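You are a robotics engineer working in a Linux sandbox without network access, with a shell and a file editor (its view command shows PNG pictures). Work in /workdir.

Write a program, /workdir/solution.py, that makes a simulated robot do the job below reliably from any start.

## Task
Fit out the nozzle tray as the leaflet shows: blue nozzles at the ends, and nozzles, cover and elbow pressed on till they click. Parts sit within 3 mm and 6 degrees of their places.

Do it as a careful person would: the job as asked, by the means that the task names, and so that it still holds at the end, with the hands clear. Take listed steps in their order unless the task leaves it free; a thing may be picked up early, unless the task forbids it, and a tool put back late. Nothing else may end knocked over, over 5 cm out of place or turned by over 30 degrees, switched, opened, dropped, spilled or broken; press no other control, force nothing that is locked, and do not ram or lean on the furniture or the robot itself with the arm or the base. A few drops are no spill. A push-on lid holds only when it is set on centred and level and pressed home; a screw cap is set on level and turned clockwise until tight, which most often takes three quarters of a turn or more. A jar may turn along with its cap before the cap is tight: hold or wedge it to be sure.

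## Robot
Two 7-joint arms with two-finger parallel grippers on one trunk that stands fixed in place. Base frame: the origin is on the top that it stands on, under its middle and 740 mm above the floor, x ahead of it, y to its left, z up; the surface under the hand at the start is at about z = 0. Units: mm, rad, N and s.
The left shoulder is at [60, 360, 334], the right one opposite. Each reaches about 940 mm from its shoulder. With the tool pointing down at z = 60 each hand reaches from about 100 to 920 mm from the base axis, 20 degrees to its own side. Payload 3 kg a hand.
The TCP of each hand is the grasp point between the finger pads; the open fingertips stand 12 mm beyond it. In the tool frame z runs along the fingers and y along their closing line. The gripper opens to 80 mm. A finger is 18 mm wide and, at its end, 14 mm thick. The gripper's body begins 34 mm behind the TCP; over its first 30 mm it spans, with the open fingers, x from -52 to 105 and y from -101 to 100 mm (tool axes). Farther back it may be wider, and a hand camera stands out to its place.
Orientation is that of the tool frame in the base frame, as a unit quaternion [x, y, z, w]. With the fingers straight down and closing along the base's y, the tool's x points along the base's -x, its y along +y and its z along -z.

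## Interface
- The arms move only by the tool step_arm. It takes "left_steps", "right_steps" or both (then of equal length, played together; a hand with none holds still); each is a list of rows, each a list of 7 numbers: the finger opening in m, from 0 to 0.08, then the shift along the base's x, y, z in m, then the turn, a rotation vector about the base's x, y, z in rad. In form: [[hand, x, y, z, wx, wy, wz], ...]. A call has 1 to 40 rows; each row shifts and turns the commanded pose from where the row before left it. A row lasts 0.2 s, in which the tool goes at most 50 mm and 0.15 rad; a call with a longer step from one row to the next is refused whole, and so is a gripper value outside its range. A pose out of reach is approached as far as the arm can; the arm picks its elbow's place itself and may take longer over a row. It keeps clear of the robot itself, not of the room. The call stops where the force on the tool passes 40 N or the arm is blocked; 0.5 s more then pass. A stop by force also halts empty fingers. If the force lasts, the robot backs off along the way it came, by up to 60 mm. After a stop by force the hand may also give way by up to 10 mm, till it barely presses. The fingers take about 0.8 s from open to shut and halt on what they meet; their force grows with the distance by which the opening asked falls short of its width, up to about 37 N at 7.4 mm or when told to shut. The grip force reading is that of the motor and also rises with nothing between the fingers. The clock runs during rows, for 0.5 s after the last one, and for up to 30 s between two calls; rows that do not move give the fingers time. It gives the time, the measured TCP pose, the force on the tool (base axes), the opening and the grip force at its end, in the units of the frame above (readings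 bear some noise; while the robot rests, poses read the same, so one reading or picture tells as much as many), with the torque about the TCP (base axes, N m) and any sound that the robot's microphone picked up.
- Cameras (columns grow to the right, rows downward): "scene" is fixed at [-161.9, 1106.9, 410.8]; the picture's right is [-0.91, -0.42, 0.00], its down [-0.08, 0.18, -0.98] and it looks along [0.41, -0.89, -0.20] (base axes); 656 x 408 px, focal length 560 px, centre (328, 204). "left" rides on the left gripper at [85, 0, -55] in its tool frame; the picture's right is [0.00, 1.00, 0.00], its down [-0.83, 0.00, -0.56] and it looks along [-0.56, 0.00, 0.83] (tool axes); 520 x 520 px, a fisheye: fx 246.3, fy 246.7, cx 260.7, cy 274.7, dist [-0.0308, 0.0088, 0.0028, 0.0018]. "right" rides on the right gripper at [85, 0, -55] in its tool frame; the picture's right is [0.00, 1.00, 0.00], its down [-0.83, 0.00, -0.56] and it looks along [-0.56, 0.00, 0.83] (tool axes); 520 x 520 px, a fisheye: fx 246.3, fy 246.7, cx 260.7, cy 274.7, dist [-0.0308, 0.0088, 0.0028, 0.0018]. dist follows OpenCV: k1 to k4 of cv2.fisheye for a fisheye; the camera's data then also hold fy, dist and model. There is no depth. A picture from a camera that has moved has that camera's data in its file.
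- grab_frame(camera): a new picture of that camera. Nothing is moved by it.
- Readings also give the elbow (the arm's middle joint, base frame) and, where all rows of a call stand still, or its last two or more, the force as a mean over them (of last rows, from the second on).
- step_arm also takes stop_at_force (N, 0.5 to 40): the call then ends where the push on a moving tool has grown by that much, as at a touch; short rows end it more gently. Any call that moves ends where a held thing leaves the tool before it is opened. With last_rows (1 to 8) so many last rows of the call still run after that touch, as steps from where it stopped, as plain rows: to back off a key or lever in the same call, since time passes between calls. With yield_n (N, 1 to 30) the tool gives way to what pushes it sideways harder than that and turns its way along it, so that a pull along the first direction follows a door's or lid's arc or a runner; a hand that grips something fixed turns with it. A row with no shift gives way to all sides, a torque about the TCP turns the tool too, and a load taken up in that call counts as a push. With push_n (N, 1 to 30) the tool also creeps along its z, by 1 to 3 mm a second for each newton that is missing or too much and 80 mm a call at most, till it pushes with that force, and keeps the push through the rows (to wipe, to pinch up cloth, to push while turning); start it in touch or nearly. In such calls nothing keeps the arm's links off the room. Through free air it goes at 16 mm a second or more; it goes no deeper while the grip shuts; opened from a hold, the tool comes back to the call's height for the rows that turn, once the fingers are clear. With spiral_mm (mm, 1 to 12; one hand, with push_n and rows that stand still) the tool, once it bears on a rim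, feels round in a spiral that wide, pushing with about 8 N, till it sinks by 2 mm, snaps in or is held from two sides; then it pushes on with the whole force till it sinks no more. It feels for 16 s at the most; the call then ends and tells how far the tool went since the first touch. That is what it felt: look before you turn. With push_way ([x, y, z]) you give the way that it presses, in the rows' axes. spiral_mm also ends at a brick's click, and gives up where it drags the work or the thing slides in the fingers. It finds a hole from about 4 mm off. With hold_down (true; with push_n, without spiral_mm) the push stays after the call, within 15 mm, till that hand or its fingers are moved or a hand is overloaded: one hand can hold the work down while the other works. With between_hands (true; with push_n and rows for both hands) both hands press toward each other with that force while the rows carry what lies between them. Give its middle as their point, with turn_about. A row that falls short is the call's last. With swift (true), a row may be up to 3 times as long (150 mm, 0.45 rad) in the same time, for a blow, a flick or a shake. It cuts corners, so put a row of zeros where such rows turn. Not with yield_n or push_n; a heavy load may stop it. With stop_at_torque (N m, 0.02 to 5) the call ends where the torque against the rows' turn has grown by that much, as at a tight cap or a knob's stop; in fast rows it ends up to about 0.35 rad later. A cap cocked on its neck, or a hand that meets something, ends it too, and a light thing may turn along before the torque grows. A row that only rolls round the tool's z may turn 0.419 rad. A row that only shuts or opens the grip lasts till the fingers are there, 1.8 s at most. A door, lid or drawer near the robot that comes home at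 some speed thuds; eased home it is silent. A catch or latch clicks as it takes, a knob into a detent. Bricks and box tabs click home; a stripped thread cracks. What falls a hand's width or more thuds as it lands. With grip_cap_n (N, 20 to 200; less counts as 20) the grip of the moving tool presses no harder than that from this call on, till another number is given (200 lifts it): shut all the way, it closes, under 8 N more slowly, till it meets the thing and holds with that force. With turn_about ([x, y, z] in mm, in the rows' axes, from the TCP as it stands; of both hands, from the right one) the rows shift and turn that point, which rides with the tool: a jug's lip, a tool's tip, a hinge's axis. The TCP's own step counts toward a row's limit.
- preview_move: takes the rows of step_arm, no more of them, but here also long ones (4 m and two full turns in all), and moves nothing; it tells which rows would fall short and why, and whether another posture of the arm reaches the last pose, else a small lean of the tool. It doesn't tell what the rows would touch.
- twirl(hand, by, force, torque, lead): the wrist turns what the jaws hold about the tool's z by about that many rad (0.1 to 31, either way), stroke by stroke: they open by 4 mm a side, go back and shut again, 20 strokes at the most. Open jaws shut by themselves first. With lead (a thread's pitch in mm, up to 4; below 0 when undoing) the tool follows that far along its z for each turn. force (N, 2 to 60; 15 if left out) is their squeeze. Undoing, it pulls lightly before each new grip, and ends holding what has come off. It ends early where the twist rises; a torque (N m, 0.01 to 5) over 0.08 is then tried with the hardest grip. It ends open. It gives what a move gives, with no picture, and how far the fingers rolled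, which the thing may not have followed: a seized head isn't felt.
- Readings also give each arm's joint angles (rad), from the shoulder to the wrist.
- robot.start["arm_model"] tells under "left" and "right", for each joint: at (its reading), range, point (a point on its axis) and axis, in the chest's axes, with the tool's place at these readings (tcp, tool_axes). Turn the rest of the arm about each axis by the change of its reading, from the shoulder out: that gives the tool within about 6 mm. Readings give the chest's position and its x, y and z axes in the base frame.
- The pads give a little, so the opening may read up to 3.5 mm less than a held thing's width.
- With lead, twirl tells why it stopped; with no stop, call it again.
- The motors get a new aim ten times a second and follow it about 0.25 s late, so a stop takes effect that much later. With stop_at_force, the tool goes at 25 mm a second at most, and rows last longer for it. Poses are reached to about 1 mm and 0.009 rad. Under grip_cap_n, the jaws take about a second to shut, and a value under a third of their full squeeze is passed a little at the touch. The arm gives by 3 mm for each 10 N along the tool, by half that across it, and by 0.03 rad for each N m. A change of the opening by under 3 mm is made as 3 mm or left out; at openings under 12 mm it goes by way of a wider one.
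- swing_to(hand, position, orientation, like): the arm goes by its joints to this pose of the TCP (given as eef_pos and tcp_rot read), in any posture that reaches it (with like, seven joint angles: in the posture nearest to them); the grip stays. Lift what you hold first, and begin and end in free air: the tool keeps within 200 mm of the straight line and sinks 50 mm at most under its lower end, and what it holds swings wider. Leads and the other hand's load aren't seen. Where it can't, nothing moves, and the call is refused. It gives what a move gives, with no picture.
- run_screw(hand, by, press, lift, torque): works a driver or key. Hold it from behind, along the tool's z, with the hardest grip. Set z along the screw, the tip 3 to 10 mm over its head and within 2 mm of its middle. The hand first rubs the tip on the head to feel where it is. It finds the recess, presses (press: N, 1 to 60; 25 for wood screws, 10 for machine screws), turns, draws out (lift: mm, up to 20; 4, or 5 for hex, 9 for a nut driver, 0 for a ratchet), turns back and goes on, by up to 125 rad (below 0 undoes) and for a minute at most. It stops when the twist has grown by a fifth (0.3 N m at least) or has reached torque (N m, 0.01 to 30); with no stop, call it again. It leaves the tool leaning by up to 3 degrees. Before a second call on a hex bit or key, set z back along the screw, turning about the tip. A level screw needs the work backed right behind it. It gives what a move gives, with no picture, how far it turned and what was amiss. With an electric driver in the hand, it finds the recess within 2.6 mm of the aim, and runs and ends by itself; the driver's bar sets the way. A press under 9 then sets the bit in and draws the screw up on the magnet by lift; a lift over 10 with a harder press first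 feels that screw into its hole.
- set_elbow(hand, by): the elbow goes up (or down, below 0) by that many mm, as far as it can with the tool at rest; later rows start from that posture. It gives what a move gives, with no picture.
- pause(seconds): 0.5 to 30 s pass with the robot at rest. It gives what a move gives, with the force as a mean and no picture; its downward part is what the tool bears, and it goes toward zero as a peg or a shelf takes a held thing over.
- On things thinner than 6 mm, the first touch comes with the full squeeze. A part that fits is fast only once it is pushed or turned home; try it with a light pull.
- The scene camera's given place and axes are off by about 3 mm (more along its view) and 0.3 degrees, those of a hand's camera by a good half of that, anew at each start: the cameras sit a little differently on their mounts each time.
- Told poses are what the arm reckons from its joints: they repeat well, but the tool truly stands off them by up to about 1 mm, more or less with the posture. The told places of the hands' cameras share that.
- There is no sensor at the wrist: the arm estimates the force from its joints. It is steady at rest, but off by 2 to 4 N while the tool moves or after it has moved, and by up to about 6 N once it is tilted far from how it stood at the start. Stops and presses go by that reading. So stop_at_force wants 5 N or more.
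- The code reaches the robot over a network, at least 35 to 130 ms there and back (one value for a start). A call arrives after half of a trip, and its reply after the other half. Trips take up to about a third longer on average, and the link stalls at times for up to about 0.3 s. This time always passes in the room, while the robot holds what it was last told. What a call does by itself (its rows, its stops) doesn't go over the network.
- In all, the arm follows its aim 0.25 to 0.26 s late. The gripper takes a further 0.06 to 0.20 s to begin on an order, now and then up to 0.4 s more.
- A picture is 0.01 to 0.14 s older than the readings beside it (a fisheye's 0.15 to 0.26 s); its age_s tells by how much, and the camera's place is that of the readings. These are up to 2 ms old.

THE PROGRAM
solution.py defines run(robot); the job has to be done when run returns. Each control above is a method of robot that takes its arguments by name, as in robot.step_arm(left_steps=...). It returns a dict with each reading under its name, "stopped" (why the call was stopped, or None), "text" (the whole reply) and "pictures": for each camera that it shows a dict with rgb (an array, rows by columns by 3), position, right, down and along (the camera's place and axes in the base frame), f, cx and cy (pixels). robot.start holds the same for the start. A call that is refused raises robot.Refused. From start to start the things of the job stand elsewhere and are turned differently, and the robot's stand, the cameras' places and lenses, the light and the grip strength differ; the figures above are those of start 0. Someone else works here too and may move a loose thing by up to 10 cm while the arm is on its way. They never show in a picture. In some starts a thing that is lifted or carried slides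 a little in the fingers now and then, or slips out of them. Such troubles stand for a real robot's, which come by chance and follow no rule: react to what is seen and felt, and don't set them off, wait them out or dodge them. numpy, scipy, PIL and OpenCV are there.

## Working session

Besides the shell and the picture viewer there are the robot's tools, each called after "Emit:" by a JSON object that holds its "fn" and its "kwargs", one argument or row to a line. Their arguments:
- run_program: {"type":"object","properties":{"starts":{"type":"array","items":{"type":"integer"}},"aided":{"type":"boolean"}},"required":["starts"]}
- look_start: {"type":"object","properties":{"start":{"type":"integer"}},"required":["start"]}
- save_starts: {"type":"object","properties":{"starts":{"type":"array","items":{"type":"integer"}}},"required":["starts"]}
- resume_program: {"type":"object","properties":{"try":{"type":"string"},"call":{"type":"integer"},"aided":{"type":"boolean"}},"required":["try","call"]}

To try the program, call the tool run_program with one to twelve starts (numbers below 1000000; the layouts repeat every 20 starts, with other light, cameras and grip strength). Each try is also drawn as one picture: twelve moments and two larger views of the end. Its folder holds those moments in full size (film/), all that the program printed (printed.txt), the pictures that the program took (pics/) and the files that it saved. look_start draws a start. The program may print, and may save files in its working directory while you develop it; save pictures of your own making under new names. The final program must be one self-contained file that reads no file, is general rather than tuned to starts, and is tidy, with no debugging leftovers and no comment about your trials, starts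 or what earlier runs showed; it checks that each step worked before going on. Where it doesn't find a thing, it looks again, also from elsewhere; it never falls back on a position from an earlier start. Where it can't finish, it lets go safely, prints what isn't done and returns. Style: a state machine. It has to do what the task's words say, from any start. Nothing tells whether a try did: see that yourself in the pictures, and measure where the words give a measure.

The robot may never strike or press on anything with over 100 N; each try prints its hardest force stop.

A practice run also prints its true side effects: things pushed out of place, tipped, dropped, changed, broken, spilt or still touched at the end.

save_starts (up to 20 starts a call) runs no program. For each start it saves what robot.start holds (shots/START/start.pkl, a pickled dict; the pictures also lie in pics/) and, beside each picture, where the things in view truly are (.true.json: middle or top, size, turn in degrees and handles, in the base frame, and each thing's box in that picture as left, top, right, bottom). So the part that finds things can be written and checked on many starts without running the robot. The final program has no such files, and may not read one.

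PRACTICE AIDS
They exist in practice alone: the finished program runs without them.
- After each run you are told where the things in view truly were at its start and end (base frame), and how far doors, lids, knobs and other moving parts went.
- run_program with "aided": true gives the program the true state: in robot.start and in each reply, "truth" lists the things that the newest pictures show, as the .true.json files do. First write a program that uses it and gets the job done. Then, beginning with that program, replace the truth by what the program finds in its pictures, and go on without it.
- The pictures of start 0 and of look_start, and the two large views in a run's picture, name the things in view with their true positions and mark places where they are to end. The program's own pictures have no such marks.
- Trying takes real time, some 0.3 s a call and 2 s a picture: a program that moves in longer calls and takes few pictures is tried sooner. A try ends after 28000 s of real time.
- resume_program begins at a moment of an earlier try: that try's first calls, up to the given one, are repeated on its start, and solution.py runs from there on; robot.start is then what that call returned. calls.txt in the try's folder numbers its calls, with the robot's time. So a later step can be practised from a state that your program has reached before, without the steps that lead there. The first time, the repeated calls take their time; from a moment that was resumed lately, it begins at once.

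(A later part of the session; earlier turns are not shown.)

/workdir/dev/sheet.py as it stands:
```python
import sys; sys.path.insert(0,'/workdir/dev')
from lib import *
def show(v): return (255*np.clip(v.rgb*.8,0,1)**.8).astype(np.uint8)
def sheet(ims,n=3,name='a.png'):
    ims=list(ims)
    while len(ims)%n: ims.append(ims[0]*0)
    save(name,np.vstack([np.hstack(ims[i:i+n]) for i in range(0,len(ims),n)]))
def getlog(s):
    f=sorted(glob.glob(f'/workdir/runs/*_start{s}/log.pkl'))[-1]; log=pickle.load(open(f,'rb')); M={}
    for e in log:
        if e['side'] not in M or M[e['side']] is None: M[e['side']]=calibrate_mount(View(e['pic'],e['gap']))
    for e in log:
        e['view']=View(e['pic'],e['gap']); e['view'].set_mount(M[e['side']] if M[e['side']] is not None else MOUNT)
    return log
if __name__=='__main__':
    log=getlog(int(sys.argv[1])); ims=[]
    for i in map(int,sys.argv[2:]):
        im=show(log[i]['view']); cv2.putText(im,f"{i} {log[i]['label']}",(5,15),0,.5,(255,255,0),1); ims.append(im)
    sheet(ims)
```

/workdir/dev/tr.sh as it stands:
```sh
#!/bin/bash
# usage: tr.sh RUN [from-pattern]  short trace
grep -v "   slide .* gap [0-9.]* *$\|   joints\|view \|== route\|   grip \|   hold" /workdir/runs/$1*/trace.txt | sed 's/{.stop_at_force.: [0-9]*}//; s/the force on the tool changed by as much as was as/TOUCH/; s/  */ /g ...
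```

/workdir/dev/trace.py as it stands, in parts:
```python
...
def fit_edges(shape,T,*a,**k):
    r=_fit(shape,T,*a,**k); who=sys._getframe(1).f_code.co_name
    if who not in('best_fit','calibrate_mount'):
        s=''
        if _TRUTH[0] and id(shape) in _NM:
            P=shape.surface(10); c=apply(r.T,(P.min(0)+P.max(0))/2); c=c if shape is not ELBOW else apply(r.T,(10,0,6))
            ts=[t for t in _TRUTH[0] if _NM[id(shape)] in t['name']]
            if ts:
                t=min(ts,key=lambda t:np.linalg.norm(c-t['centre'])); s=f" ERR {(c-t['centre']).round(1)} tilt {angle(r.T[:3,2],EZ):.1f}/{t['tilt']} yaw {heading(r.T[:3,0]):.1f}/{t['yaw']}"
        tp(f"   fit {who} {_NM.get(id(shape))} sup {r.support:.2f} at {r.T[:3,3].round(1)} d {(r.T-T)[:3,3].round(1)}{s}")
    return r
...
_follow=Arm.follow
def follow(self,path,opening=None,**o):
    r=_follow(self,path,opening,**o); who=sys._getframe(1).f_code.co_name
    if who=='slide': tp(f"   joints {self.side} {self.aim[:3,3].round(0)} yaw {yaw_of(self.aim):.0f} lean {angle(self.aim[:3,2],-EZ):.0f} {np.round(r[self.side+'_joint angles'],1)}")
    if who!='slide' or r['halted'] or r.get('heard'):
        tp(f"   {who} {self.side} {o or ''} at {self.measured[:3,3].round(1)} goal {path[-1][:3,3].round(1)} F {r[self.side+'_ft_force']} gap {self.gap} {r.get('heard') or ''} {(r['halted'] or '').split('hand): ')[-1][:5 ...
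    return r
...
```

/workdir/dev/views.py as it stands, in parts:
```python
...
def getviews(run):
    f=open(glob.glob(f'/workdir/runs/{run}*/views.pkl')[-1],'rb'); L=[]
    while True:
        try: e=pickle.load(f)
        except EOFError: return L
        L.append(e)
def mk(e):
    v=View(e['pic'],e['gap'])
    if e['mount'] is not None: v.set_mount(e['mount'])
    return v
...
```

Emit:
{"fn": "run_program", "kwargs": {
  "starts": [25,26,30,31],
  "aided": true
}}

```text
start 25: the program ran to its end; ended at 1030 s after 499 calls; force stops 0; side effects: none; picture: runs/049_start25/film.png
truly, at the start (base frame, mm): tray liner middle [440.0, 80.0, 30.0], turned -90.0 degrees; splash cone middle [375.0, -191.0, 23.0], turned 151.0 degrees; white drip nozzle middle [340.0, 200.0, 28.0], turned -90.0 degrees; white drip nozzle middle [340.0, 112.0, 28.0], turned -90.0 degrees; blue drip nozzle middle [311.0, 153.0, 20.0], turned -114.0 degrees; white drip nozzle middle [377.0, 56.0, 20.0], turned 145.0 degrees; white drip nozzle middle [366.0, -45.0, 20.0], turned -143.0 degrees; blue drip nozzle middle [381.0, -5.0, 20.0], turned -73.0 degrees; tray cover middle [440.0, -300.0, 25.0], turned -90.0 degrees; feed elbow middle [362.0, -434.0, 20.0], turned -114.0 degrees; tray leaflet middle [622.0, -52.0, 133.0], turned -93.0 degrees; tray kit board middle [335.0, -110.0, 16.0], turned -90.0 degrees; nozzle tray middle [250.0, -110.0, 35.0], turned -90.0 degrees
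truly, at the end (base frame, mm): tray liner middle [251.0, -111.0, 40.0], turned 90.0 degrees; splash cone middle [251.0, -111.0, 45.0], turned 75.0 degrees; white drip nozzle middle [250.0, -74.0, 37.0], turned -45.0 degrees; white drip nozzle middle [251.0, -30.0, 37.0], turned -45.0 degrees; blue drip nozzle middle [251.0, 14.0, 37.0], turned -179.0 degrees; white drip nozzle middle [250.0, -190.0, 37.0], turned 62.0 degrees; white drip nozzle middle [251.0, -147.0, 37.0], turned 108.0 degrees; blue drip nozzle middle [251.0, -235.0, 37.0], turned 171.0 degrees; tray cover middle [440.0, -300.0, 25.0], turned -90.0 degrees; feed elbow middle [362.0, -434.0, 20.0], turned -114.0 degrees
white nozzle: injected: fast
white nozzle: the right arm was halted: injected drop
white nozzle: the left arm was halted: stopped in row 5 (left hand): the held thing left the tool; the commanded pose is now the measured one
cover: it is not under the hand
cover: it is not under the hand
cover: it is not under the hand
cover: it is not under the hand
cover: it is not under the hand
cover: it is not under the hand
cover: it is not under the hand
cover: it is not under the hand
cover: it is not under the hand
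Not done: cover, elbow

start 26: the program ran to its end; ended at 1366 s after 604 calls; force stops 0; side effects: none; picture: runs/049_start26/film.png
truly, at the start (base frame, mm): tray liner middle [440.0, 180.0, 30.0], turned -90.0 degrees; splash cone middle [347.0, -31.0, 23.0], turned 52.0 degrees; white drip nozzle middle [375.0, 290.0, 20.0], turned 22.0 degrees; white drip nozzle middle [318.0, 212.0, 20.0], turned 91.0 degrees; blue drip nozzle middle [340.0, 256.0, 28.0], turned -90.0 degrees; white drip nozzle middle [391.0, 171.0, 20.0], turned 29.0 degrees; white drip nozzle middle [376.0, 99.0, 20.0], turned -149.0 degrees; blue drip nozzle middle [340.0, 124.0, 28.0], turned -90.0 degrees; tray cover middle [440.0, -200.0, 25.0], turned -90.0 degrees; feed elbow middle [348.0, -272.0, 20.0], turned 68.0 degrees; tray leaflet middle [616.0, 11.0, 133.0], turned -92.0 degrees; tray kit board middle [335.0, -10.0, 16.0], turned -90.0 degrees; nozzle tray middle [250.0, -10.0, 35.0], turned -90.0 degrees
truly, at the end (base frame, mm): tray cover middle [251.0, -10.0, 65.0], turned 90.0 degrees; feed elbow middle [251.0, -20.0, 83.0], turned -90.0 degrees
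white nozzle: the right arm was halted: injected drop
white nozzle: injected: fast
blue nozzle: the right arm was halted: injected drop
blue nozzle: the right arm was halted: stopped in row 13 (right hand): the held thing left the tool; the commanded pose is now the measured one
cover: the right arm was halted: injected drop
elbow: the left arm was halted: injected drop
elbow: the right arm was halted: stopped in row 7 (right hand): the held thing left the tool; the commanded pose is now the measured one
The tray is fitted out.

start 30: the program ran to its end; ended at 112 s after 62 calls; force stops 0; side effects: none; picture: runs/049_start30/film.png
truly, at the start (base frame, mm): tray liner middle [440.0, 80.0, 30.0], turned -90.0 degrees; splash cone middle [350.0, -168.0, 23.0], turned 67.0 degrees; white drip nozzle middle [370.0, 236.0, 20.0], turned 87.0 degrees; white drip nozzle middle [384.0, 130.0, 20.0], turned 31.0 degrees; blue drip nozzle middle [309.0, 174.0, 20.0], turned 126.0 degrees; white drip nozzle middle [362.0, 56.0, 20.0], turned 103.0 degrees; white drip nozzle middle [347.0, -91.0, 20.0], turned 129.0 degrees; blue drip nozzle middle [375.0, -4.0, 20.0], turned 65.0 degrees; tray cover middle [440.0, -300.0, 25.0], turned -90.0 degrees; feed elbow middle [374.0, -339.0, 20.0], turned -8.0 degrees; tray leaflet middle [628.0, -130.0, 133.0], turned -89.0 degrees; tray kit board middle [335.0, -110.0, 16.0], turned -90.0 degrees; nozzle tray middle [250.0, -110.0, 35.0], turned -90.0 degrees
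truly, at the end (base frame, mm): tray liner middle [421.0, 29.0, 28.0], turned -87.0 degrees; splash cone middle [350.0, -168.0, 23.0], turned 67.0 degrees; white drip nozzle middle [369.0, 236.0, 20.0], turned 177.0 degrees; white drip nozzle middle [369.0, 146.0, 20.0], turned 126.0 degrees; blue drip nozzle middle [311.0, 175.0, 20.0], turned 36.0 degrees; white drip nozzle middle [363.0, 56.0, 20.0], turned 13.0 degrees; white drip nozzle middle [349.0, -90.0, 20.0], turned 39.0 degrees; blue drip nozzle middle [373.0, -3.0, 20.0], turned 155.0 degrees; tray cover middle [440.0, -300.0, 25.0], turned -90.0 degrees; feed elbow middle [374.0, -339.0, 20.0], turned -8.0 degrees
liner: the left arm was halted: injected drop
liner: it is not made out in the hand
liner: it is not made out in the hand
liner: it is not made out in the hand
liner: it is not made out in the hand
liner: it is not made out in the hand
liner: it is not made out in the hand
liner: it is not made out in the hand
liner: it is not made out in the hand
Not done: liner, white nozzle, white nozzle, white nozzle, white nozzle, blue nozzle, blue nozzle, cone, cover, elbow

start 31: the program ran to its end; ended at 638 s after 288 calls; force stops 1, the hardest at 40 N; side effects: none; picture: runs/049_start31/film.png
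truly, at the start (base frame, mm): tray liner middle [440.0, 80.0, 30.0], turned -90.0 degrees; splash cone middle [325.0, -142.0, 23.0], turned -173.0 degrees; white drip nozzle middle [334.0, 240.0, 20.0], turned 160.0 degrees; white drip nozzle middle [340.0, 112.0, 28.0], turned -90.0 degrees; blue drip nozzle middle [315.0, 184.0, 20.0], turned 51.0 degrees; white drip nozzle middle [340.0, 68.0, 28.0], turned -90.0 degrees; white drip nozzle middle [343.0, -89.0, 20.0], turned -87.0 degrees; blue drip nozzle middle [336.0, -61.0, 20.0], turned -38.0 degrees; tray cover middle [440.0, -300.0, 25.0], turned -90.0 degrees; feed elbow middle [370.0, -404.0, 20.0], turned 52.0 degrees; tray leaflet middle [615.0, -155.0, 133.0], turned -91.0 degrees; tray kit board middle [335.0, -110.0, 16.0], turned -90.0 degrees
truly, at the end (base frame, mm): tray liner middle [249.0, -129.0, 43.0], turned 90.0 degrees; splash cone middle [325.0, -142.0, 23.0], turned -173.0 degrees; white drip nozzle middle [250.0, -92.0, 40.0], turned 108.0 degrees; white drip nozzle middle [250.0, -48.0, 39.0], turned -40.0 degrees; blue drip nozzle middle [313.0, 185.0, 20.0], turned 140.0 degrees; white drip nozzle middle [311.0, 8.0, 20.0], turned -92.0 degrees; white drip nozzle middle [400.0, 29.0, 27.0], turned 144.0 degrees; blue drip nozzle middle [337.0, -60.0, 20.0], turned 51.0 degrees; tray cover middle [440.0, -300.0, 25.0], turned -90.0 degrees; feed elbow middle [370.0, -404.0, 20.0], turned 52.0 degrees
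white nozzle: the right arm was halted: injected drop
white nozzle: the left arm was halted: injected drop
white nozzle: injected: fast
white nozzle: the left arm was halted: injected drop
white nozzle: the left arm was halted: stopped in row 5 (left hand): the held thing left the tool; the commanded pose is now the measured one
white nozzle: the left arm falls short
white nozzle: the left arm was halted: stopped in row 2 (left hand): the force on the tool passed its limit at 40 N (the readings are from after the stop); the commanded pose is now the measured one
white nozzle: the liner is not made out
white nozzle: the liner is not made out
white nozzle: the liner is not made out
white nozzle: the liner is not made out
white nozzle: the liner is not made out
Not done: white nozzle, white nozzle, blue nozzle, blue nozzle, cone, cover, elbow
```

```bash
cd /workdir; dev/tr.sh 049_start25 | awk '/== choose \[cover/{f=1} f' | head -24; echo -----; dev/tr.sh 049_start30 | head -70; grep -n "view " runs/049_start25/trace.txt | tail -8;  grep -n "view " runs/049_start30/trace.txt | tail -22 | head -16
```

```text
== choose [cover] t=795.4 call=429
 part [440.7 -300. 16.5] up=True sc=0.74 grip left cost 15.2 w24.0 o36 at [440.8 -300. 36.6] yaw -180 lean 0 room -1.2 cpu 0.1
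== inspect [cover] t=795.4 call=429
 follow2 left at [380.8 -300.1 104.8] goal [380.7 -300.3 105. ] F [-1.7, -1.3, -1.5] gap 49.6 
 part [439.7 -300. 16.3] up=True sc=0.86 grip left cost 12.3 w24.0 o36 at [439.7 -300. 36.5] yaw -180 lean 0 room -0.3 cpu 2.0
== make_room [cover] t=798.1 call=431
 part [458.2 -287.7 29.8] up=False sc=0.49 grip right cost 8.2 M w32.3 o44 at [458.2 -287.4 37.2] yaw 10 lean 0 room 4.6 cpu 1.2
== approach [cover] t=798.1 call=431
 follow2 left at [329.3 599.3 301.3] goal [330. 600. 300.] F [-1.0, -0.2, -0.1] gap 49.6 
 follow2 right at [458.5 -287.1 79.2] goal [458.2 -287.4 79.2] F [-0.1, 1.3, 1.0] gap 44.7 
 fit approach drip sup 0.08 at [457.5 -292.4 28.5] d [0.3 -0.1 0. ] ERR [205.9 -54.7 -7.4] tilt 67.7/2 yaw 104.3/171.0
 !! Trouble it is not under the hand
== recover [cover] t=811.5 call=434
 follow2 right at [458.4 -287.4 79.1] goal [458.2 -287.3 79.2] F [-0.1, 1.3, 1.0] gap 49.7 
 follow2 right at [457.7 -287.4 124. ] goal [458.2 -287.3 124.2] F [-1.2, 0.3, 0.0] gap 49.7 
== choose [cover] t=814.4 call=436
 part [439.7 -300. 16.3] up=True sc=0.86 grip left cost 12.3 w24.0 o36 at [439.7 -300. 36.5] yaw -180 lean 0 room -0.3 cpu 0.1
== inspect [cover] t=814.4 call=436
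 follow2 right at [330.2 -599.2 299.2] goal [330. -600. 300.] F [-0.2, 1.0, 1.5] gap 49.7 
 follow2 left at [380. -300. 104.7] goal [379.7 -300.2 105. ] F [-2.5, 0.4, 1.2] gap 49.6 
 part [440.3 -299.7 16.1] up=True sc=0.86 grip left cost 14.1 w24.0 o36 at [440.3 -299.7 36.3] yaw -180 lean 0 room -0.9 cpu 2.8
== make_room [cover] t=824.4 call=439
 part [458.2 -287.7 29.8] up=False sc=0.49 grip right cost 8.2 M w32.3 o44 at [458.2 -287.4 37.2] yaw 10 lean 0 room 4.8 cpu 1.2
== approach [cover] t=824.4 call=439
-----
== survey [liner] t=0.0 call=0
 follow2 left at [329.1 599.9 299.7] goal [330. 600. 300.] F [0.8, 0.4, -0.2] gap 80.0 
 follow2 right at [369.5 -190.3 229.9] goal [370. -190. 230.] F [-1.2, 0.4, -1.2] gap 80.0 
 follow2 right at [369.9 -419.9 230. ] goal [370. -420. 230.] F [-0.8, 0.7, 0.8] gap 80.0 
 follow2 right at [330.2 -600.4 299.6] goal [330. -600. 300.] F [-0.9, -0.3, -0.5] gap 80.0 
 follow2 left at [369.6 40.3 229.3] goal [370. 40. 230.] F [0.7, 1.5, -1.0] gap 80.0 
 follow2 left at [369.5 269.6 228.8] goal [370. 270. 230.] F [1.1, 0.2, -0.7] gap 80.0 
 fit find_kit None sup 0.54 at [250.2 -111.2 0. ] d [-0.3 0.3 0. ]
== choose [liner] t=15.2 call=10
 part [441.2 79.1 19. ] up=True sc=0.85 grip left cost 0.4 w13.6 o26 at [441.2 79.1 36.5] yaw -0 lean 0 room 3.8 cpu 0.0
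== inspect [liner] t=15.2 call=10
 follow2 left at [501.4 78.7 104.9] goal [501.2 78.6 105. ] F [1.5, 0.4, -0.3] gap 50.0 
 part [439.4 80.7 22.1] up=True sc=0.94 grip left cost 0.4 w13.6 o26 at [439.4 80.7 39.5] yaw -0 lean 0 room 3.9 cpu 1.2
== approach [liner] t=36.1 call=12
 follow2 left at [439.7 80.7 81.9] goal [439.4 80.7 81.5] F [0.5, 0.1, -0.1] gap 26.0 
 fit approach liner sup 0.96 at [439.2 80.3 23.7] d [-0.2 -0.4 0.2] ERR [-0.8 0.3 -0.3] tilt 0.1/0 yaw 89.9/-90.0
== pick [liner] t=38.9 call=14
 follow2 left at [439.2 80.4 73.8] goal [439.3 80.3 73.7] F [1.4, 0.9, -0.1] gap 26.0 
 follow2 left at [439.6 80.4 39.7] goal [439.3 80.3 39.7] F [-0.7, 0.5, -0.3] gap 26.0 
 follow2 left at [439.5 80.4 39.7] goal [439.3 80.3 39.7] F [-0.7, 0.5, -0.3] gap 12.6 
 follow2 left at [438.7 80. 70.1] goal [439.3 80.3 69.7] F [0.4, -0.5, -0.7] gap 12.6 
== present [liner] t=45.6 call=18
 follow2 left at [439.4 80.2 122.3] goal [439.1 80.2 122. ] F [1.1, 0.4, -0.5] gap 12.6 
 INJECT drop liner [439. 80. 122.]
 follow2 left at [439.4 80.1 122.3] goal [439.1 80.2 122. ] F [1.3, 0.4, -0.1] gap 24.6 thud 
 follow2 left at [439.4 80.3 123.6] goal [439.1 80.2 123. ] F [0.5, -0.2, 0.3] gap 0.0 
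 !! Trouble the left arm was halted: injected drop
== recover [liner] t=49.0 call=21
 follow2 left at [439.4 80.3 123.5] goal [439.1 80.2 123. ] F [0.4, -0.2, 0.3] gap 4.0 
 follow2 left at [439.2 80.4 168.2] goal [439.1 80.2 168. ] F [1.1, 0.0, -1.1] gap 4.0 
== search [liner] t=51.8 call=23
 follow2 left at [499.2 80.5 190.5] goal [499.1 80.2 190. ] F [0.9, 0.0, -0.7] gap 80.0 
== choose [liner] t=53.0 call=25
 part [439.3 80.4 22. ] up=True sc=0.94 grip left cost 0.4 w13.6 o26 at [439.2 80.4 39.5] yaw -0 lean 0 room 3.8 cpu 0.0
== inspect [liner] t=53.0 call=25
 follow2 left at [499.8 79.9 105. ] goal [499.3 80.3 105. ] F [0.7, -0.2, 0.0] gap 50.0 
 part [439.1 80.1 22. ] up=True sc=0.93 grip left cost 0.4 w13.6 o26 at [439.1 80.1 39.5] yaw -0 lean 0 room 3.9 cpu 1.3
== approach [liner] t=56.6 call=27
 follow2 left at [438.4 79.6 82. ] goal [439.1 80.1 81.5] F [1.2, 0.7, -0.6] gap 26.0 
 fit approach liner sup 0.96 at [439. 80.2 24.1] d [-0.1 0.1 0.6] ERR [-1. 0.2 0.1] tilt 0.2/0 yaw 89.9/-90.0
== pick [liner] t=59.5 call=29
 follow2 left at [439. 80.3 73.5] goal [439. 80.2 74.1] F [1.1, -0.1, 0.4] gap 26.0 
 follow2 left at [439.5 79.7 40. ] goal [439. 80.2 40.1] F [0.9, 1.0, 0.3] gap 26.0 
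 follow2 left at [439.7 79.7 40.2] goal [439. 80.2 40.1] F [0.8, 0.1, -0.5] gap 12.6 
 follow2 left at [439. 80.1 70.2] goal [439. 80.2 70.1] F [0.9, -0.1, -2.1] gap 12.6 
== present [liner] t=66.2 call=33
 follow2 left at [214.2 -110.1 121.9] goal [214.5 -111.3 122. ] F [1.8, 1.3, -1.0] gap 12.4 
 fit find_in_hand liner sup 0.30 at [213.5 -110.1 103.9] d [-1.5 -0.1 -1.7] ERR [-2.2 -0.2 -0.1] tilt 2.6/1 yaw -90.4/93.0
 fit find_in_hand liner sup 0.35 at [216.3 -109.9 102. ] d [1.9 0.1 2.2] ERR [1.5 -0. -2.2] tilt 11.4/1 yaw -90.5/93.0
 !! Trouble it is not made out in the hand
== recover [liner] t=72.1 call=35
 follow2 left at [214. -110.3 152.4] goal [214.4 -110.6 152. ] F [0.1, 1.1, -1.2] gap 12.4 
== present [liner] t=73.9 call=36
 follow2 left at [214.4 -110.8 121.9] goal [214.5 -111.3 122. ] F [0.2, 0.1, -1.4] gap 12.4 
 fit find_in_hand liner sup 0.31 at [214.5 -110.7 104.4] d [-1. 0.1 -1.5] ERR [-2.4 0.3 0.4] tilt 1.3/0 yaw -90.0/93.0
 fit find_in_hand liner sup 0.39 at [217.3 -110.6 103. ] d [1.9 0.1 2. ] ERR [1.3 0.4 -1.1] tilt 9.2/0 yaw -90.2/93.0
 !! Trouble it is not made out in the hand
== recover [liner] t=74.9 call=38
 follow2 left at [214.2 -111.4 152.4] goal [214.5 -111.2 152. ] F [0.4, 1.1, 0.2] gap 12.4 
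== present [liner] t=76.6 call=39
 follow2 left at [214.7 -111.1 121.4] goal [214.5 -111.3 122. ] F [0.7, 0.5, 0.0] gap 12.4 
 fit find_in_hand liner sup 0.30 at [214.7 -111.1 103.9] d [-1. 0.1 -1.5] ERR [-2.2 -0.1 0.9] tilt 1.0/0 yaw -89.9/93.0
 fit find_in_hand liner sup 0.42 at [217.2 -111.1 102.4] d [1.6 0.1 1.9] ERR [1.1 -0.1 -0.7] tilt 8.6/0 yaw -90.2/93.0
 !! Trouble it is not made out in the hand
== recover [liner] t=77.6 call=41
 follow2 left at [214.5 -111.4 152. ] goal [214.6 -111.2 151.8] F [2.0, 0.9, -1.3] gap 12.4 
== present [liner] t=79.4 call=42
 follow2 left at [214.5 -111.6 122.5] goal [214.5 -111.3 122. ] F [0.5, 0.4, 0.8] gap 12.4 
 fit find_in_hand liner sup 0.30 at [214.2 -111.8 104.3] d [-1.2 -0. -1.7] ERR [-2.6 0.1 0.3] tilt 1.6/0 yaw -90.1/93.0
 fit find_in_hand liner sup 0.38 at [217.1 -111.7 103.1] d [1.7 0. 2. ] ERR [1.1 0.2 -1. ] tilt 9.6/0 yaw -90.4/93.0
829:   view 88 left inspect tool [ 381.1 -299.9  104.9] aimerr [ 0.3  0.1 -0.1]
836:   view 89 right approach tool [ 458.1 -287.5   79.7] aimerr [-0.1 -0.1  0.3]
847:   view 90 left inspect tool [ 380.5 -300.   104.8] aimerr [ 0.3  0.1 -0.1]
854:   view 91 right approach tool [ 458.1 -288.    78.4] aimerr [ 0.  -0.4 -0.5]
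865:   view 92 left inspect tool [ 381.  -300.2  104.5] aimerr [ 0.4 -0.3 -0.5]
872:   view 93 right approach tool [ 457.9 -287.7   78.8] aimerr [-0.2 -0.3 -0.5]
883:   view 94 left inspect tool [ 380.5 -300.1  104.5] aimerr [ 0.3  0.1 -0.3]
890:   view 95 right approach tool [ 458.  -288.5   78.3] aimerr [-0.2 -0.8 -0.4]
1:   view 0 left __init__ tool [651.1 209.1 345.2] aimerr 
2:   view 1 right __init__ tool [ 484.3 -221.1  281. ] aimerr 
6:   view 2 right survey tool [ 369.8 -190.3  229.8] aimerr [-0.  -0.2 -0.2]
8:   view 3 right survey tool [ 369.9 -420.1  230.1] aimerr [-0.1 -0.1  0.1]
11:   view 4 left survey tool [369.6  40.2 229.3] aimerr [-0.3  0.1 -0.4]
13:   view 5 left survey tool [369.3 269.6 229. ] aimerr [-0.6 -0.3 -0.4]
19:   view 6 left inspect tool [501.5  78.7 105. ] aimerr [0.3 0.1 0. ]
23:   view 7 left approach tool [439.4  80.8  82. ] aimerr [-0.1  0.1  0.4]
42:   view 8 left look_over tool [499.3  80.5 190.4] aimerr [0.1 0.2 0.3]
47:   view 9 left inspect tool [499.6  79.6 104.8] aimerr [ 0.2 -0.5 -0.2]
51:   view 10 left approach tool [438.7  79.5  82. ] aimerr [-0.2 -0.4  0.4]
61:   view 11 left present tool [ 214.3 -110.1  121.7] aimerr [-0.1  0.5 -0.2]
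70:   view 12 left present tool [ 214.8 -110.7  122. ] aimerr [0.3 0.5 0. ]
79:   view 13 left present tool [ 215.  -111.1  121.5] aimerr [ 0.4  0.1 -0.3]
88:   view 14 left present tool [ 214.6 -111.8  122.2] aimerr [ 0.1 -0.4  0. ]
97:   view 15 left present tool [ 214.2 -111.2  121.9] aimerr [-0.2  0.  -0. ]
```

```bash
cd /workdir; grep -v "   joints\|== route\|   grip \|   hold\|   push " runs/049_start31/trace.txt | sed 's/{.stop_at_force.: [0-9]*}//; s/the force on the tool changed by as much as was as/TOUCH/; s/  */ /g; s/\[ /[/g' | cut -c1-170 | awk '/INJECT fast/{f=1} f' | head -150
```

```text
 INJECT fast
== recover [white nozzle] t=334.1 call=145
 follow2 left at [249.7 -73.4 59.3] goal [249.6 -73.8 59.7] F [-0.7, -0.1, -2.1] gap 14.8 
 view 31 left draw_up tool [249.7 -73.6 59.6] aimerr [0.1 0.2 -0. ]
 fit lifted_end nozzle tray sup 0.61 at [248.1 -111.4 3.5] d [0. -1.8 0.5] ERR [-2. -2.3 -1.5] tilt 1.5/2 yaw -89.9/-90.0
 follow2 left at [249.5 -74.2 53.8] goal [249.6 -73.8 51.7] F [-0.6, 2.8, 3.1] gap 14.8 
== release [white nozzle] t=338.0 call=148
 follow2 left at [249.5 -74.5 52.8] goal [249.6 -73.8 51.7] F [-1.3, 0.7, -0.5] gap 19.8 
 follow2 left at [250. -73.8 76.8] goal [249.6 -73.8 75.7] F [-0.4, -0.2, -1.9] gap 19.8 
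== press [white nozzle] t=340.6 call=150
 follow2 left at [250.3 -73.9 77.8] goal [249.5 -73.8 77.5] F [-0.7, -0.9, -1.4] gap 0.0 
 follow2 left at [249.7 -74.1 64.1] goal [249.5 -73.8 60.5] F [-0.7, 0.3, 0.9] gap 0.0 TOUCH 
 follow2 left at [249.9 -74.2 64. ] goal [249.6 -73.8 62.1] F [-0.9, 1.9, 6.3] gap 0.0 
 follow2 left at [250.1 -74.3 64. ] goal [249.6 -73.8 60.1] F [0.0, 2.2, 11.3] gap 0.0 
 follow2 left at [250.1 -74.4 63.9] goal [249.6 -73.8 58.1] F [-0.4, 4.2, 16.9] gap 0.0 
 follow2 left at [249.9 -74.3 64. ] goal [249.6 -73.8 61.9] F [0.5, 1.0, 5.8] gap 0.0 
 follow2 left at [249.4 -73.6 77.6] goal [249.5 -73.8 77.5] F [-0.8, -1.7, -0.9] gap 0.0 
== check_tray [white nozzle] t=350.7 call=157
 follow2 left at [248.9 -73.7 99.7] goal [249.5 -73.7 100. ] F [-0.7, -0.3, -1.9] gap 50.5 
 view 32 left check_tray tool [249.5 -73.8 100.1] aimerr [0.2 -0.1 0.2]
 fit lifted_end nozzle tray sup 0.65 at [249.3 -110.7 -0.8] d [-0.3 0.6 -0.8] ERR [-0.8 -0.7 -0.8] tilt 0.1/0 yaw -89.8/-90.0
== check [white nozzle] t=351.7 call=159
 follow2 left at [249.1 -73.8 99.6] goal [249.3 -73.7 100. ] F [-0.6, -0.2, -2.0] gap 50.5 
 view 33 left check tool [249.5 -73.9 100.1] aimerr [0.3 -0.2 0.2]
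 fit check drip sup 0.77 at [249.4 -74.9 33.9] d [-0.1 -0. 0.4] ERR [0.4 -0.9 -0.1] tilt 0.5/0 yaw 30.3/108.0
== choose [white nozzle] t=353.0 call=161
 part [341.4 -89.9 19.8] up=False sc=0.74 grip right cost 2.0 w8.0 o20 at [342.3 -105.4 28.4] yaw 93 lean 0 room 3.8 cpu 9.1
== inspect [white nozzle] t=353.0 call=161
 follow2 left at [330.3 600. 299. ] goal [330. 600. 300.] F [-0.8, -2.1, 0.8] gap 50.5 
 follow2 right at [337.8 -30.4 105.3] goal [338. -30. 105.] F [-2.5, -0.7, 2.0] gap 49.8 
 view 34 right inspect tool [337.5 -30.6 105.1] aimerr [-0.4 -0.5 0. ]
 part [342.4 -90. 20. ] up=False sc=0.81 grip right cost 2.0 w8.0 o20 at [343.2 -105.5 28.3] yaw 93 lean 0 room 3.8 cpu 2.5
== approach [white nozzle] t=372.7 call=164
 follow2 right at [342.8 -106.5 70.3] goal [343.2 -105.5 70.3] F [0.6, -0.5, 1.7] gap 19.8 
 view 35 right approach tool [343.2 -106.4 70.2] aimerr [0.1 -0.4 -0.1]
 fit approach drip sup 0.83 at [343.1 -93.5 20.2] d [0.5 0.1 0.2] ERR [0.9 -1.5 0.2] tilt 89.6/90 yaw -176.7/-178.0
== pick [white nozzle] t=377.1 call=166
 follow2 right at [343.4 -105.4 62.9] goal [343.8 -105.5 62.5] F [1.1, 0.0, -0.1] gap 19.8 
 follow2 right at [343.5 -106. 28.8] goal [343.8 -105.5 28.5] F [-0.2, 0.3, 1.1] gap 19.8 
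 follow2 right at [343.5 -106. 28.9] goal [343.8 -105.5 28.5] F [-0.1, 0.3, 1.2] gap 6.8 
 follow2 right at [343.4 -105.5 58.6] goal [343.8 -105.5 58.5] F [-1.8, 0.6, -1.6] gap 6.8 
== hand_over [white nozzle] t=383.9 call=170
 follow2 right at [409.9 -60.1 135. ] goal [410. -60. 135.] F [-1.0, 0.7, -1.7] gap 6.8 
 follow2 right at [410.1 -59.9 135.4] goal [410. -60. 135.] F [0.6, 0.6, 0.0] gap 6.8 
 swing left [-0.8 -0.5 0.1 2.7 0.1 1. -0.8] -> [-1.3 1. 1.9 2.6 -0.7 0.5 1.1] err [-0.3 -0.4 -0.3]
 follow2 left at [410.3 -8.9 174.7] goal [410.3 -8. 174.7] F [0.2, 0.2, -0.4] gap 32.3 
 view 36 left hand_over tool [409.8 -9. 174.6] aimerr [-0.5 -0.6 -0.1]
 fit hand_over drip sup 0.82 at [407.8 -44.8 137.4] d [-0.4 1.1 0.4] ERR [-1.3 -0.6 -0.5] tilt 45.3/45 yaw -179.5/-106.0
 follow2 left at [407.7 -15.7 166.2] goal [407.3 -16.3 165.5] F [-0.6, -0.7, -1.7] gap 32.3 
 follow2 left at [407.5 -31.3 151.3] goal [407.5 -30.6 151.4] F [0.8, -0.6, -0.4] gap 32.3 
 follow2 left at [407.5 -31.1 151.2] goal [407.5 -30.6 151.4] F [-0.1, 0.7, -1.6] gap 14.8 
 follow2 right at [409.9 -60.3 135.5] goal [410. -60. 135.1] F [0.0, 0.6, 0.3] gap 18.6 
 follow2 right at [409.4 -116.8 191.9] goal [409.9 -116.5 191.8] F [1.7, 1.8, -0.4] gap 18.6 
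 follow2 right at [380.6 -116.2 270.1] goal [380. -116.6 270. ] F [0.0, -0.1, -0.6] gap 18.6 
 swing right [0.1 -0.4 0.5 2.6 0.3 0.9 -1.1] -> [0.6 -0.4 0. 2.6 0. 0.9 -0.9] err [-0.1 0.2 -0.2]
 follow2 right at [329.2 -599.7 298.9] goal [330. -600. 300.] F [0.7, 0.4, -0.2] gap 18.6 
 follow2 left at [407.6 -30.9 151.7] goal [407.5 -30.6 151.4] F [-0.2, 0.2, -0.6] gap 14.8 
== present [white nozzle] t=412.3 call=185
 follow2 left at [229.1 -158.8 122.6] goal [229.3 -157.8 123.6] F [-1.1, 0.2, -0.8] gap 14.8 
 INJECT drop white nozzle [229. -158. 124.]
 follow2 left at [229.2 -158.7 122.6] goal [229.3 -157.8 123.6] F [-1.1, 0.1, -1.0] gap 27.0 
 follow2 left at [229.3 -158.5 123.6] goal [229.3 -157.8 124.6] F [-0.4, -0.6, -0.8] gap 0.0 
 !! Trouble the left arm was halted: injected drop
== recover [white nozzle] t=418.8 call=188
 follow2 left at [229.3 -158.5 123.6] goal [229.3 -157.8 124.6] F [-0.4, -0.7, -0.9] gap 4.2 
 follow2 left at [228.6 -158.3 168.4] goal [229.5 -157.7 169.6] F [-0.3, -0.8, -1.5] gap 4.2 
== search [white nozzle] t=421.6 call=190
 follow2 left at [228.7 -159. 270. ] goal [229.1 -157.9 270. ] F [-0.7, 0.2, -1.8] gap 4.2 
 swing left [-0.1 0.6 1.5 2.1 -0.7 1.1 -0.8] -> [1.2 0.1 0.1 2.2 -0. 0.9 -1.2] err [-0.2 -0.4 0.2]
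 follow2 left at [290.5 -158.8 191.3] goal [289.3 -157.8 190. ] F [-2.4, -0.6, 2.5] gap 79.8 
 view 37 left look_over tool [290.1 -158.5 190.9] aimerr [0.2 -0.3 0.1]
== choose [white nozzle] t=430.6 call=194
 part [251.9 -154. 41.6] up=False sc=0.77 grip left cost 8.3 M w16.1 o28 at [251.8 -154.1 50.6] yaw 160 lean 0 room 4.7 cpu 9.6
== inspect [white nozzle] t=430.6 call=194
 follow2 left at [214.3 -109.1 103.9] goal [213.3 -108.1 105. ] F [-0.9, 0.5, -0.5] gap 49.8 
 view 38 left inspect tool [214.6 -108.9 103.6] aimerr [0.9 -0.4 -0.8]
 part [252. -153.6 41.8] up=False sc=0.63 grip left cost 8.4 M w16.3 o28 at [252. -153.6 50.2] yaw 160 lean 0 room 4.3 cpu 4.4
== approach [white nozzle] t=451.1 call=196
 follow2 left at [252.8 -154.8 92.1] goal [252. -153.6 92.2] F [-0.9, -0.8, 0.6] gap 28.9 
 view 39 left approach tool [252.8 -154.2 91.9] aimerr [0.6 -0. -0.2]
 fit approach drip sup 0.77 at [248.7 -152.3 42. ] d [0.1 0.2 -0. ] ERR [-0.5 -0.3 -0.1] tilt 91.7/90 yaw 70.4/70.0
== pick [white nozzle] t=457.6 call=198
 follow2 left at [252.6 -153.4 83.8] goal [252. -153.4 84.2] F [0.1, -0.6, 0.5] gap 28.9 
 follow2 left at [252.6 -153.4 50. ] goal [252. -153.4 50.2] F [-0.2, -0.6, 0.9] gap 28.9 
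 follow2 left at [252.7 -153.4 50. ] goal [252. -153.4 50.2] F [0.0, -0.5, 1.0] gap 14.4 
 follow2 left at [252.8 -153.4 58.3] goal [252. -153.4 58.2] F [-1.5, -0.6, -1.6] gap 14.4 
 view 40 left draw_up tool [252.7 -153.5 58.5] aimerr [0.7 -0.2 0.3]
 fit lifted_end nozzle tray sup 0.63 at [248.4 -112. -1.1] d [0.2 -0.7 0.4] ERR [-1.7 -2. -1.1] tilt 0.0/0 yaw -89.9/-90.0
 follow2 left at [252.9 -153.9 79.9] goal [252. -153.4 80.2] F [-1.3, -0.1, -1.4] gap 14.4 
== lay_down [white nozzle] t=466.4 call=204
 follow2 left at [420.7 29.3 43.7] goal [419.9 29.2 43.6] F [-0.1, 0.1, 0.1] gap 14.4 
 follow2 left at [420.5 28.9 28.1] goal [419.9 29.2 27.6] F [-1.2, 1.3, 2.8] gap 14.4 
 follow2 left at [420.2 29.1 27.2] goal [419.9 29.2 27.6] F [-0.4, 0.2, 0.1] gap 19.8 
 follow2 left at [420.2 29.8 57.3] goal [419.9 29.2 57.6] F [-0.7, -1.2, -2.0] gap 19.8 
== choose [white nozzle] t=474.2 call=208
 part [419.4 28.9 20.4] up=False sc=1.00 grip right cost 1.2 w8.0 o20 at [405.3 22.2 26.9] yaw 25 lean 0 room 3.9 cpu 9.1
== inspect [white nozzle] t=474.2 call=208
 follow2 left at [330.1 599.5 299.4] goal [330. 600. 300.] F [0.0, -1.0, 0.0] gap 19.8 
 follow2 right at [474.2 54.5 104.3] goal [473.6 54.7 105. ] F [-0.4, -0.1, 0.3] gap 49.8 
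 view 41 right inspect tool [474.2 54.2 104.4] aimerr [0.4 -0.4 -0.4]
 part [420.6 31.2 19.9] up=False sc=0.79 grip right cost 1.2 w8.0 o20 at [406.4 24.7 25.8] yaw 24 lean 0 room 3.8 cpu 1.7
== approach [white nozzle] t=493.5 call=211
 follow2 right at [406.2 24.7 67.7] goal [406.4 24.7 67.8] F [1.5, -0.4, 1.7] gap 19.8 
 view 42 right approach tool [406.5 24.7 67.9] aimerr [0.2 -0. 0.1]
 fit approach drip sup 0.83 at [418.3 30.1 20.2] d [0.1 0. 0.3] ERR [2.1 -1.6 0.2] tilt 89.5/90 yaw 114.0/114.0
== pick [white nozzle] t=497.3 call=213
 follow2 right at [407.1 25.3 59.7] goal [407.4 25.3 60.1] F [1.5, 1.6, 0.9] gap 19.8 
 follow2 right at [407.1 25.4 26.8] goal [407.4 25.3 26.1] F [-0.7, 0.7, 1.4] gap 19.8 
 follow2 right at [407.1 25.4 26.8] goal [407.4 25.3 26.1] F [-0.8, 0.7, 1.5] gap 6.8 
 follow2 right at [407.2 25.1 56.2] goal [407.4 25.3 56.1] F [0.7, 1.4, -1.4] gap 6.8 
== hand_over [white nozzle] t=504.3 call=217
 follow2 right at [410.1 -60.5 135.1] goal [410. -60. 135.] F [-0.3, 1.1, -1.3] gap 6.8 
 follow2 right at [409.8 -60.5 135.6] goal [410. -60. 135.] F [-0.9, 2.5, 2.2] gap 6.8 
 swing left [-0.4 -0.6 -0.3 2.7 -0.2 1. -0.6] -> [-1.3 1. 1.9 2.6 -0.6 0.5 1.1] err [0.4 -0.3 0.6]
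 follow2 left at [410.3 -11. 176.1] goal [410.2 -10.2 176. ] F [-1.5, 0.0, -0.5] gap 31.5 
 view 43 left hand_over tool [409.9 -11. 176.2] aimerr [-0.3 -0.6 0.2]
 fit hand_over drip sup 0.87 at [407.4 -46.9 138.5] d [-0.5 0. 0.9] ERR [-1.6 -0.8 -0.4] tilt 44.5/46 yaw -179.4/167.0
 follow2 left at [407.2 -18.7 167.7] goal [407.1 -18.8 167. ] F [0.6, 0.4, -1.6] gap 31.5 
 follow2 left at [407.4 -32.3 152.6] goal [407.2 -32.9 152.8] F [-0.2, -0.1, -0.3] gap 31.5 
 follow2 left at [407.4 -32.3 152.6] goal [407.2 -32.9 152.8] F [-0.4, 0.1, -0.7] gap 14.4 
 follow2 right at [409.7 -60.6 135.4] goal [409.9 -60.1 135.2] F [-0.6, 1.6, 2.5] gap 18.6 
 follow2 right at [409.8 -116.7 192. ] goal [409.9 -116.3 192.1] F [-0.6, 3.2, 0.5] gap 18.6 
 follow2 right at [380.3 -116.7 269.8] goal [380. -116.4 270. ] F [-1.0, 1.9, -0.5] gap 18.6 
 swing right [-0.3 -0.6 0.9 2.6 0.5 1. -1.3] -> [0.6 -0.4 0. 2.6 0. 0.9 -0.9] err [0.5 0.1 -0.1]
 follow2 right at [329.1 -600.5 298.8] goal [330. -600. 300.] F [0.9, 1.8, -1.5] gap 18.6 
 follow2 left at [407.1 -32.5 152.6] goal [407.2 -32.9 152.8] F [0.0, -1.0, 0.1] gap 0.0 thud the held thing left the tool; the commanded pose i 
 !! Trouble the left arm was halted: stopped in row 5 (left hand): the held thing left the tool; the commanded pose is now the measured one
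== recover [white nozzle] t=532.8 call=231
 follow2 left at [407.1 -32.5 152.6] goal [407.1 -32.5 152.6] F [-0.2, -0.7, -0.2] gap 4.2 
 follow2 left at [407.2 -21.7 195.8] goal [407.3 -21.8 196.4] F [0.2, -0.7, -0.6] gap 4.2 
== search [white nozzle] t=535.6 call=233
 follow2 left at [379.3 -22.3 270.3] goal [380. -21.7 270. ] F [-0.3, -0.7, -1.0] gap 4.2 
 swing left [-0.9 0.3 1.8 2.3 -0.4 1. 1.2] -> [0.7 -0.1 0.2 2.3 0. 0.9 0.9] err [-0.3 0. 0.3]
 follow2 left at [329.4 600.9 299.6] goal [330. 600. 300.] F [-1.4, -2.2, -1.1] gap 4.2 
 follow2 right at [466.5 -32.8 190.1] goal [467.1 -32.5 190. ] F [0.6, -2.5, -0.4] gap 80.2 
 view 44 right look_over tool [466.4 -32.8 189.9] aimerr [-0.5 -0.2 -0.1]
== choose [white nozzle] t=548.0 call=238
 part [411.5 -54.3 27.7] up=True sc=0.83 grip left cost 0.0 w16.0 o28 at [408.2 -52.3 43.6] yaw -91 lean 14 room 6.0 cpu 8.7
== inspect [white nozzle] t=548.0 call=238
 follow2 right at [328.8 -599.9 300.4] goal [330. -600. 300.] F [0.3, -0.4, -1.1] gap 80.2 
 follow2 left at [410.8 -114.3 105.1] goal [410.9 -114.3 105. ] F [-1.0, -2.0, 3.1] gap 50.5 
 view 45 left inspect tool [410.4 -114.1 105.2] aimerr [-0.5 0.2 0.2]
 fit inspect drip sup 0.77 at [409.1 -54.7 21.2] d [-3.1 0.1 -2.9] ERR [0.8 -3.2 -2.8] tilt 10.3/0 yaw 147.6/134.0
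 part [408.8 -54.1 24.8] up=True sc=0.77 grip left cost 0.0 w16.0 o28 at [407.2 -51.6 40.9] yaw -93 lean 10 room 6.0 cpu 1.4
== approach [white nozzle] t=570.8 call=241
 follow2 left at [407.7 -51.5 83.3] goal [407.2 -51.6 82.9] F [-1.3, -0.7, -0.3] gap 28.5 
 view 46 left approach tool [407.3 -51.4 83.4] aimerr [-0.1 0.1 0.4]
 fit approach drip sup 0.54 at [408.8 -57.2 21.2] d [-0.1 -0.3 -0. ] ERR [0.5 -5.8 -2.8] tilt 9.8/0 yaw 146.8/134.0
== pick [white nozzle] t=573.9 call=243
 follow2 left at [406.6 -54.3 74.4] goal [407.2 -54.2 74.9] F [-0.6, -0.6, 1.1] gap 28.5 
```

```bash
cd /workdir; sed -i 's/who=sys._getframe(1).f_code.co_name$/who=sys._getframe(1).f_code.co_name/' dev/trace.py; python - <<'EOF'
s=open('/workdir/dev/trace.py').read()
s=s.replace("r=_follow(self,path,opening,**o); who=sys._getframe(1).f_code.co_name","r=_follow(self,path,opening,**o); who=sys._getframe(1).f_code.co_name; who=sys._getframe(2).f_code.co_name if who=='follow2' else who")
open('/workdir/dev/trace.py','w').write(s)
EOF
grep -v "   joints\|== route\|   grip \|   hold\|   push " runs/049_start31/trace.txt | sed 's/{.stop_at_force.: [0-9]*}//; s/the force on the tool changed by as much as was as/TOUCH/; s/  */ /g; s/\[ /[/g' | cut -c1-170 | awk '/== pick .white nozzle. t=573/{f=1} f' | head -50; cd dev;  python - <<'EOF'
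from views import *
ims=[]
for run,idx in (('049_start31',(45,46,48)),('049_start30',(10,11)),('049_start25',(88,))):
    L=getviews(run)
    for i in idx:
        im=show(mk(L[i])); cv2.putText(im,f"{run} {i} {L[i]['side']} {L[i]['label']}",(5,15),0,.5,(255,255,0),1); ims.append(im[:440])
sheet(ims,3)
EOF
```

```text
== pick [white nozzle] t=573.9 call=243
 follow2 left at [406.6 -54.3 74.4] goal [407.2 -54.2 74.9] F [-0.6, -0.6, 1.1] gap 28.5 
 follow2 left at [407.1 -53.8 41.1] goal [407.2 -54.2 40.9] F [-1.0, -0.1, 0.3] gap 28.5 
 follow2 left at [407.1 -53.7 41. ] goal [407.2 -54.2 40.9] F [-0.9, 0.5, -0.1] gap 15.2 
 follow2 left at [406.4 -53.9 71.2] goal [407.2 -54.2 70.9] F [-0.7, -1.5, -1.4] gap 15.2 
== present [white nozzle] t=580.7 call=247
 follow2 left at [219.4 -164.5 122.4] goal [219.7 -164.6 122. ] F [-0.7, -1.3, -1.5] gap 15.2 
 view 47 left present tool [219.8 -164.4 122.2] aimerr [0.1 0.2 0. ]
 fit find_in_hand drip sup 0.24 at [219.4 -164.9 102.1] d [0.1 -0.2 0.1] ERR [-4.6 -2.9 -3.9] tilt 0.4/9 yaw 90.2/78.0
 fit find_in_hand drip sup 0.80 at [223.1 -163.2 105. ] d [1. -0.1 0.9] ERR [-1.2 -1.3 -1.1] tilt 7.3/9 yaw 86.3/78.0
 fit find_seat liner sup 0.95 at [249.1 -110. 34. ] d [0.4 0.3 0. ] ERR [0.1 0. 0. ] tilt 0.0/0 yaw -89.8/90.0
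 fit find_seat None sup 0.68 at [249.1 -109.8 -0.4] d [0. 0.2 -0.4]
 follow2 left at [248.1 -146.4 71.3] goal [248. -146.5 71.6] F [-1.9, -0.4, 1.5] gap 15.2 
 view 48 left present tool [248.4 -145.9 71.5] aimerr [0.4 0.6 -0. ]
 fit find_in_hand drip sup 0.67 at [249.6 -145.4 54. ] d [0. 0. -0.] ERR [-1.4 -1.4 -1. ] tilt 0.5/2 yaw 89.6/81.0
 fit find_in_hand drip sup 0.60 at [251.2 -144.2 54.8] d [0.6 0.5 0.5] ERR [-0. -0.4 -0.2] tilt 4.0/2 yaw 91.3/81.0
 fit find_seat liner sup 0.90 at [249. -109.9 34. ] d [0.4 0.4 -0. ] ERR [0. 0.1 -0. ] tilt 0.1/0 yaw -89.8/90.0
 fit find_seat None sup 0.64 at [249. -109.7 -0.4] d [0. 0.2 -0.4]
== insert [white nozzle] t=586.7 call=251
 follow2 left at [247.8 -146.1 68. ] goal [247.9 -146.4 67.6] F [-1.1, -1.0, 0.8] gap 15.2 
 follow2 left at [248.4 -147.2 55.4] goal [247.9 -146.4 50.6] F [-0.7, -1.8, 1.0] gap 15.2 TOUCH 
== wring [white nozzle] t=591.6 call=253
 follow2 left at [248.3 -147.5 55.3] goal [247.9 -146.4 53.4] F [0.3, 0.4, 5.0] gap 15.2 
 follow2 left at [248.6 -147.9 54.6] goal [247.9 -146.4 51.4] F [-1.0, 0.9, 5.0] gap 15.2 
 follow2 left at [248.6 -147.9 54.6] goal [247.9 -146.4 51.7] F [-0.9, 1.3, 5.3] gap 15.2 
 view 49 left wring tool [248.8 -147.8 54.7] aimerr [0.9 -1.4 3. ]
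 fit find_in_hand drip sup 0.40 at [250. -147. 37.] d [-0.1 0.2 -0.2] ERR [-1. -1. -2.] tilt 0.1/3 yaw 91.2/82.0
 fit find_in_hand drip sup 0.78 at [250.6 -146.4 38.4] d [0.1 0.5 0.5] ERR [-0.1 -0.2 -0.6] tilt 5.0/3 yaw 91.9/82.0
 follow2 left at [248.8 -147.9 54.7] goal [247.9 -146.4 49. ] F [-1.6, 2.9, 10.1] gap 15.2 
 !! Trouble the left arm falls short
== recover [white nozzle] t=596.6 call=258
 follow2 left at [247.8 -146.9 56.6] goal [248.8 -147.9 62.7] F [-0.1, -1.3, -3.0] gap 15.2 
 view 50 left draw_up tool [248. -147.1 56.6] aimerr [-0.8 0.8 -6.1]
 fit lifted_end nozzle tray sup 0.69 at [248.9 -111.3 0.9] d [-0.7 -0.9 -0.6] ERR [-1.2 -2. -0.1] tilt 0.5/1 yaw -90.1/-90.0
 follow2 left at [248.3 -147.2 79.1] goal [248.8 -147.9 84.7] F [-0.7, -1.3, -3.3] gap 15.2 
 follow2 left at [249.1 -147.7 84.3] goal [248.8 -147.9 84.7] F [-0.9, -0.4, -3.2] gap 15.2 
== present [white nozzle] t=601.0 call=262
 follow2 left at [222. -156.2 121.1] goal [212.9 -159.4 122. ] F [23.0, 5.4, -2.5] gap 15.2 
 follow2 left at [223.7 -156. 122.1] goal [212.9 -159.4 122. ] F [9.5, -1.6, -0.8] gap 15.2 the force on the tool passed its limit at 40 N (th 
 !! Trouble the left arm was halted: stopped in row 2 (left hand): the force on the tool passed its limit at 40 N (the readings are from after the stop); the commanded po
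== recover [white nozzle] t=604.0 call=264
 follow2 left at [220. -155.6 151.2] goal [223.7 -156. 152.1] F [-0.4, -1.7, -0.4] gap 15.2 
 follow2 left at [223.4 -156.3 151. ] goal [223.7 -156. 152.1] F [-0.1, -2.4, -0.2] gap 15.2 
== present [white nozzle] t=606.4 call=266
 follow2 left at [212.1 -159.6 121.7] goal [212.9 -159.4 122. ] F [-0.9, -1.1, -0.1] gap 15.2 
 view 51 left present tool [212.1 -159.7 121.6] aimerr [-0.5 -0.2 -0.4]
 fit find_in_hand drip sup 0.29 at [215.6 -158.4 105.6] d [-0. 0. 0.1] ERR [-4.4 -1.4 -0.4] tilt 0.1/27 yaw 75.3/75.0
 fit find_in_hand drip sup 0.64 at [221.5 -156.2 107.7] d [1.2 0.8 0.5] ERR [0.3 0.4 1.5] tilt 24.0/27 yaw 79.0/75.0
 fit find_seat liner sup 0.11 at [247.4 -114.9 34. ] d [-0.2 -0.6 -0. ] ERR [-1.6 14.1 -3. ] tilt 0.0/1 yaw -89.9/90.0
 !! Trouble the liner is not made out
```

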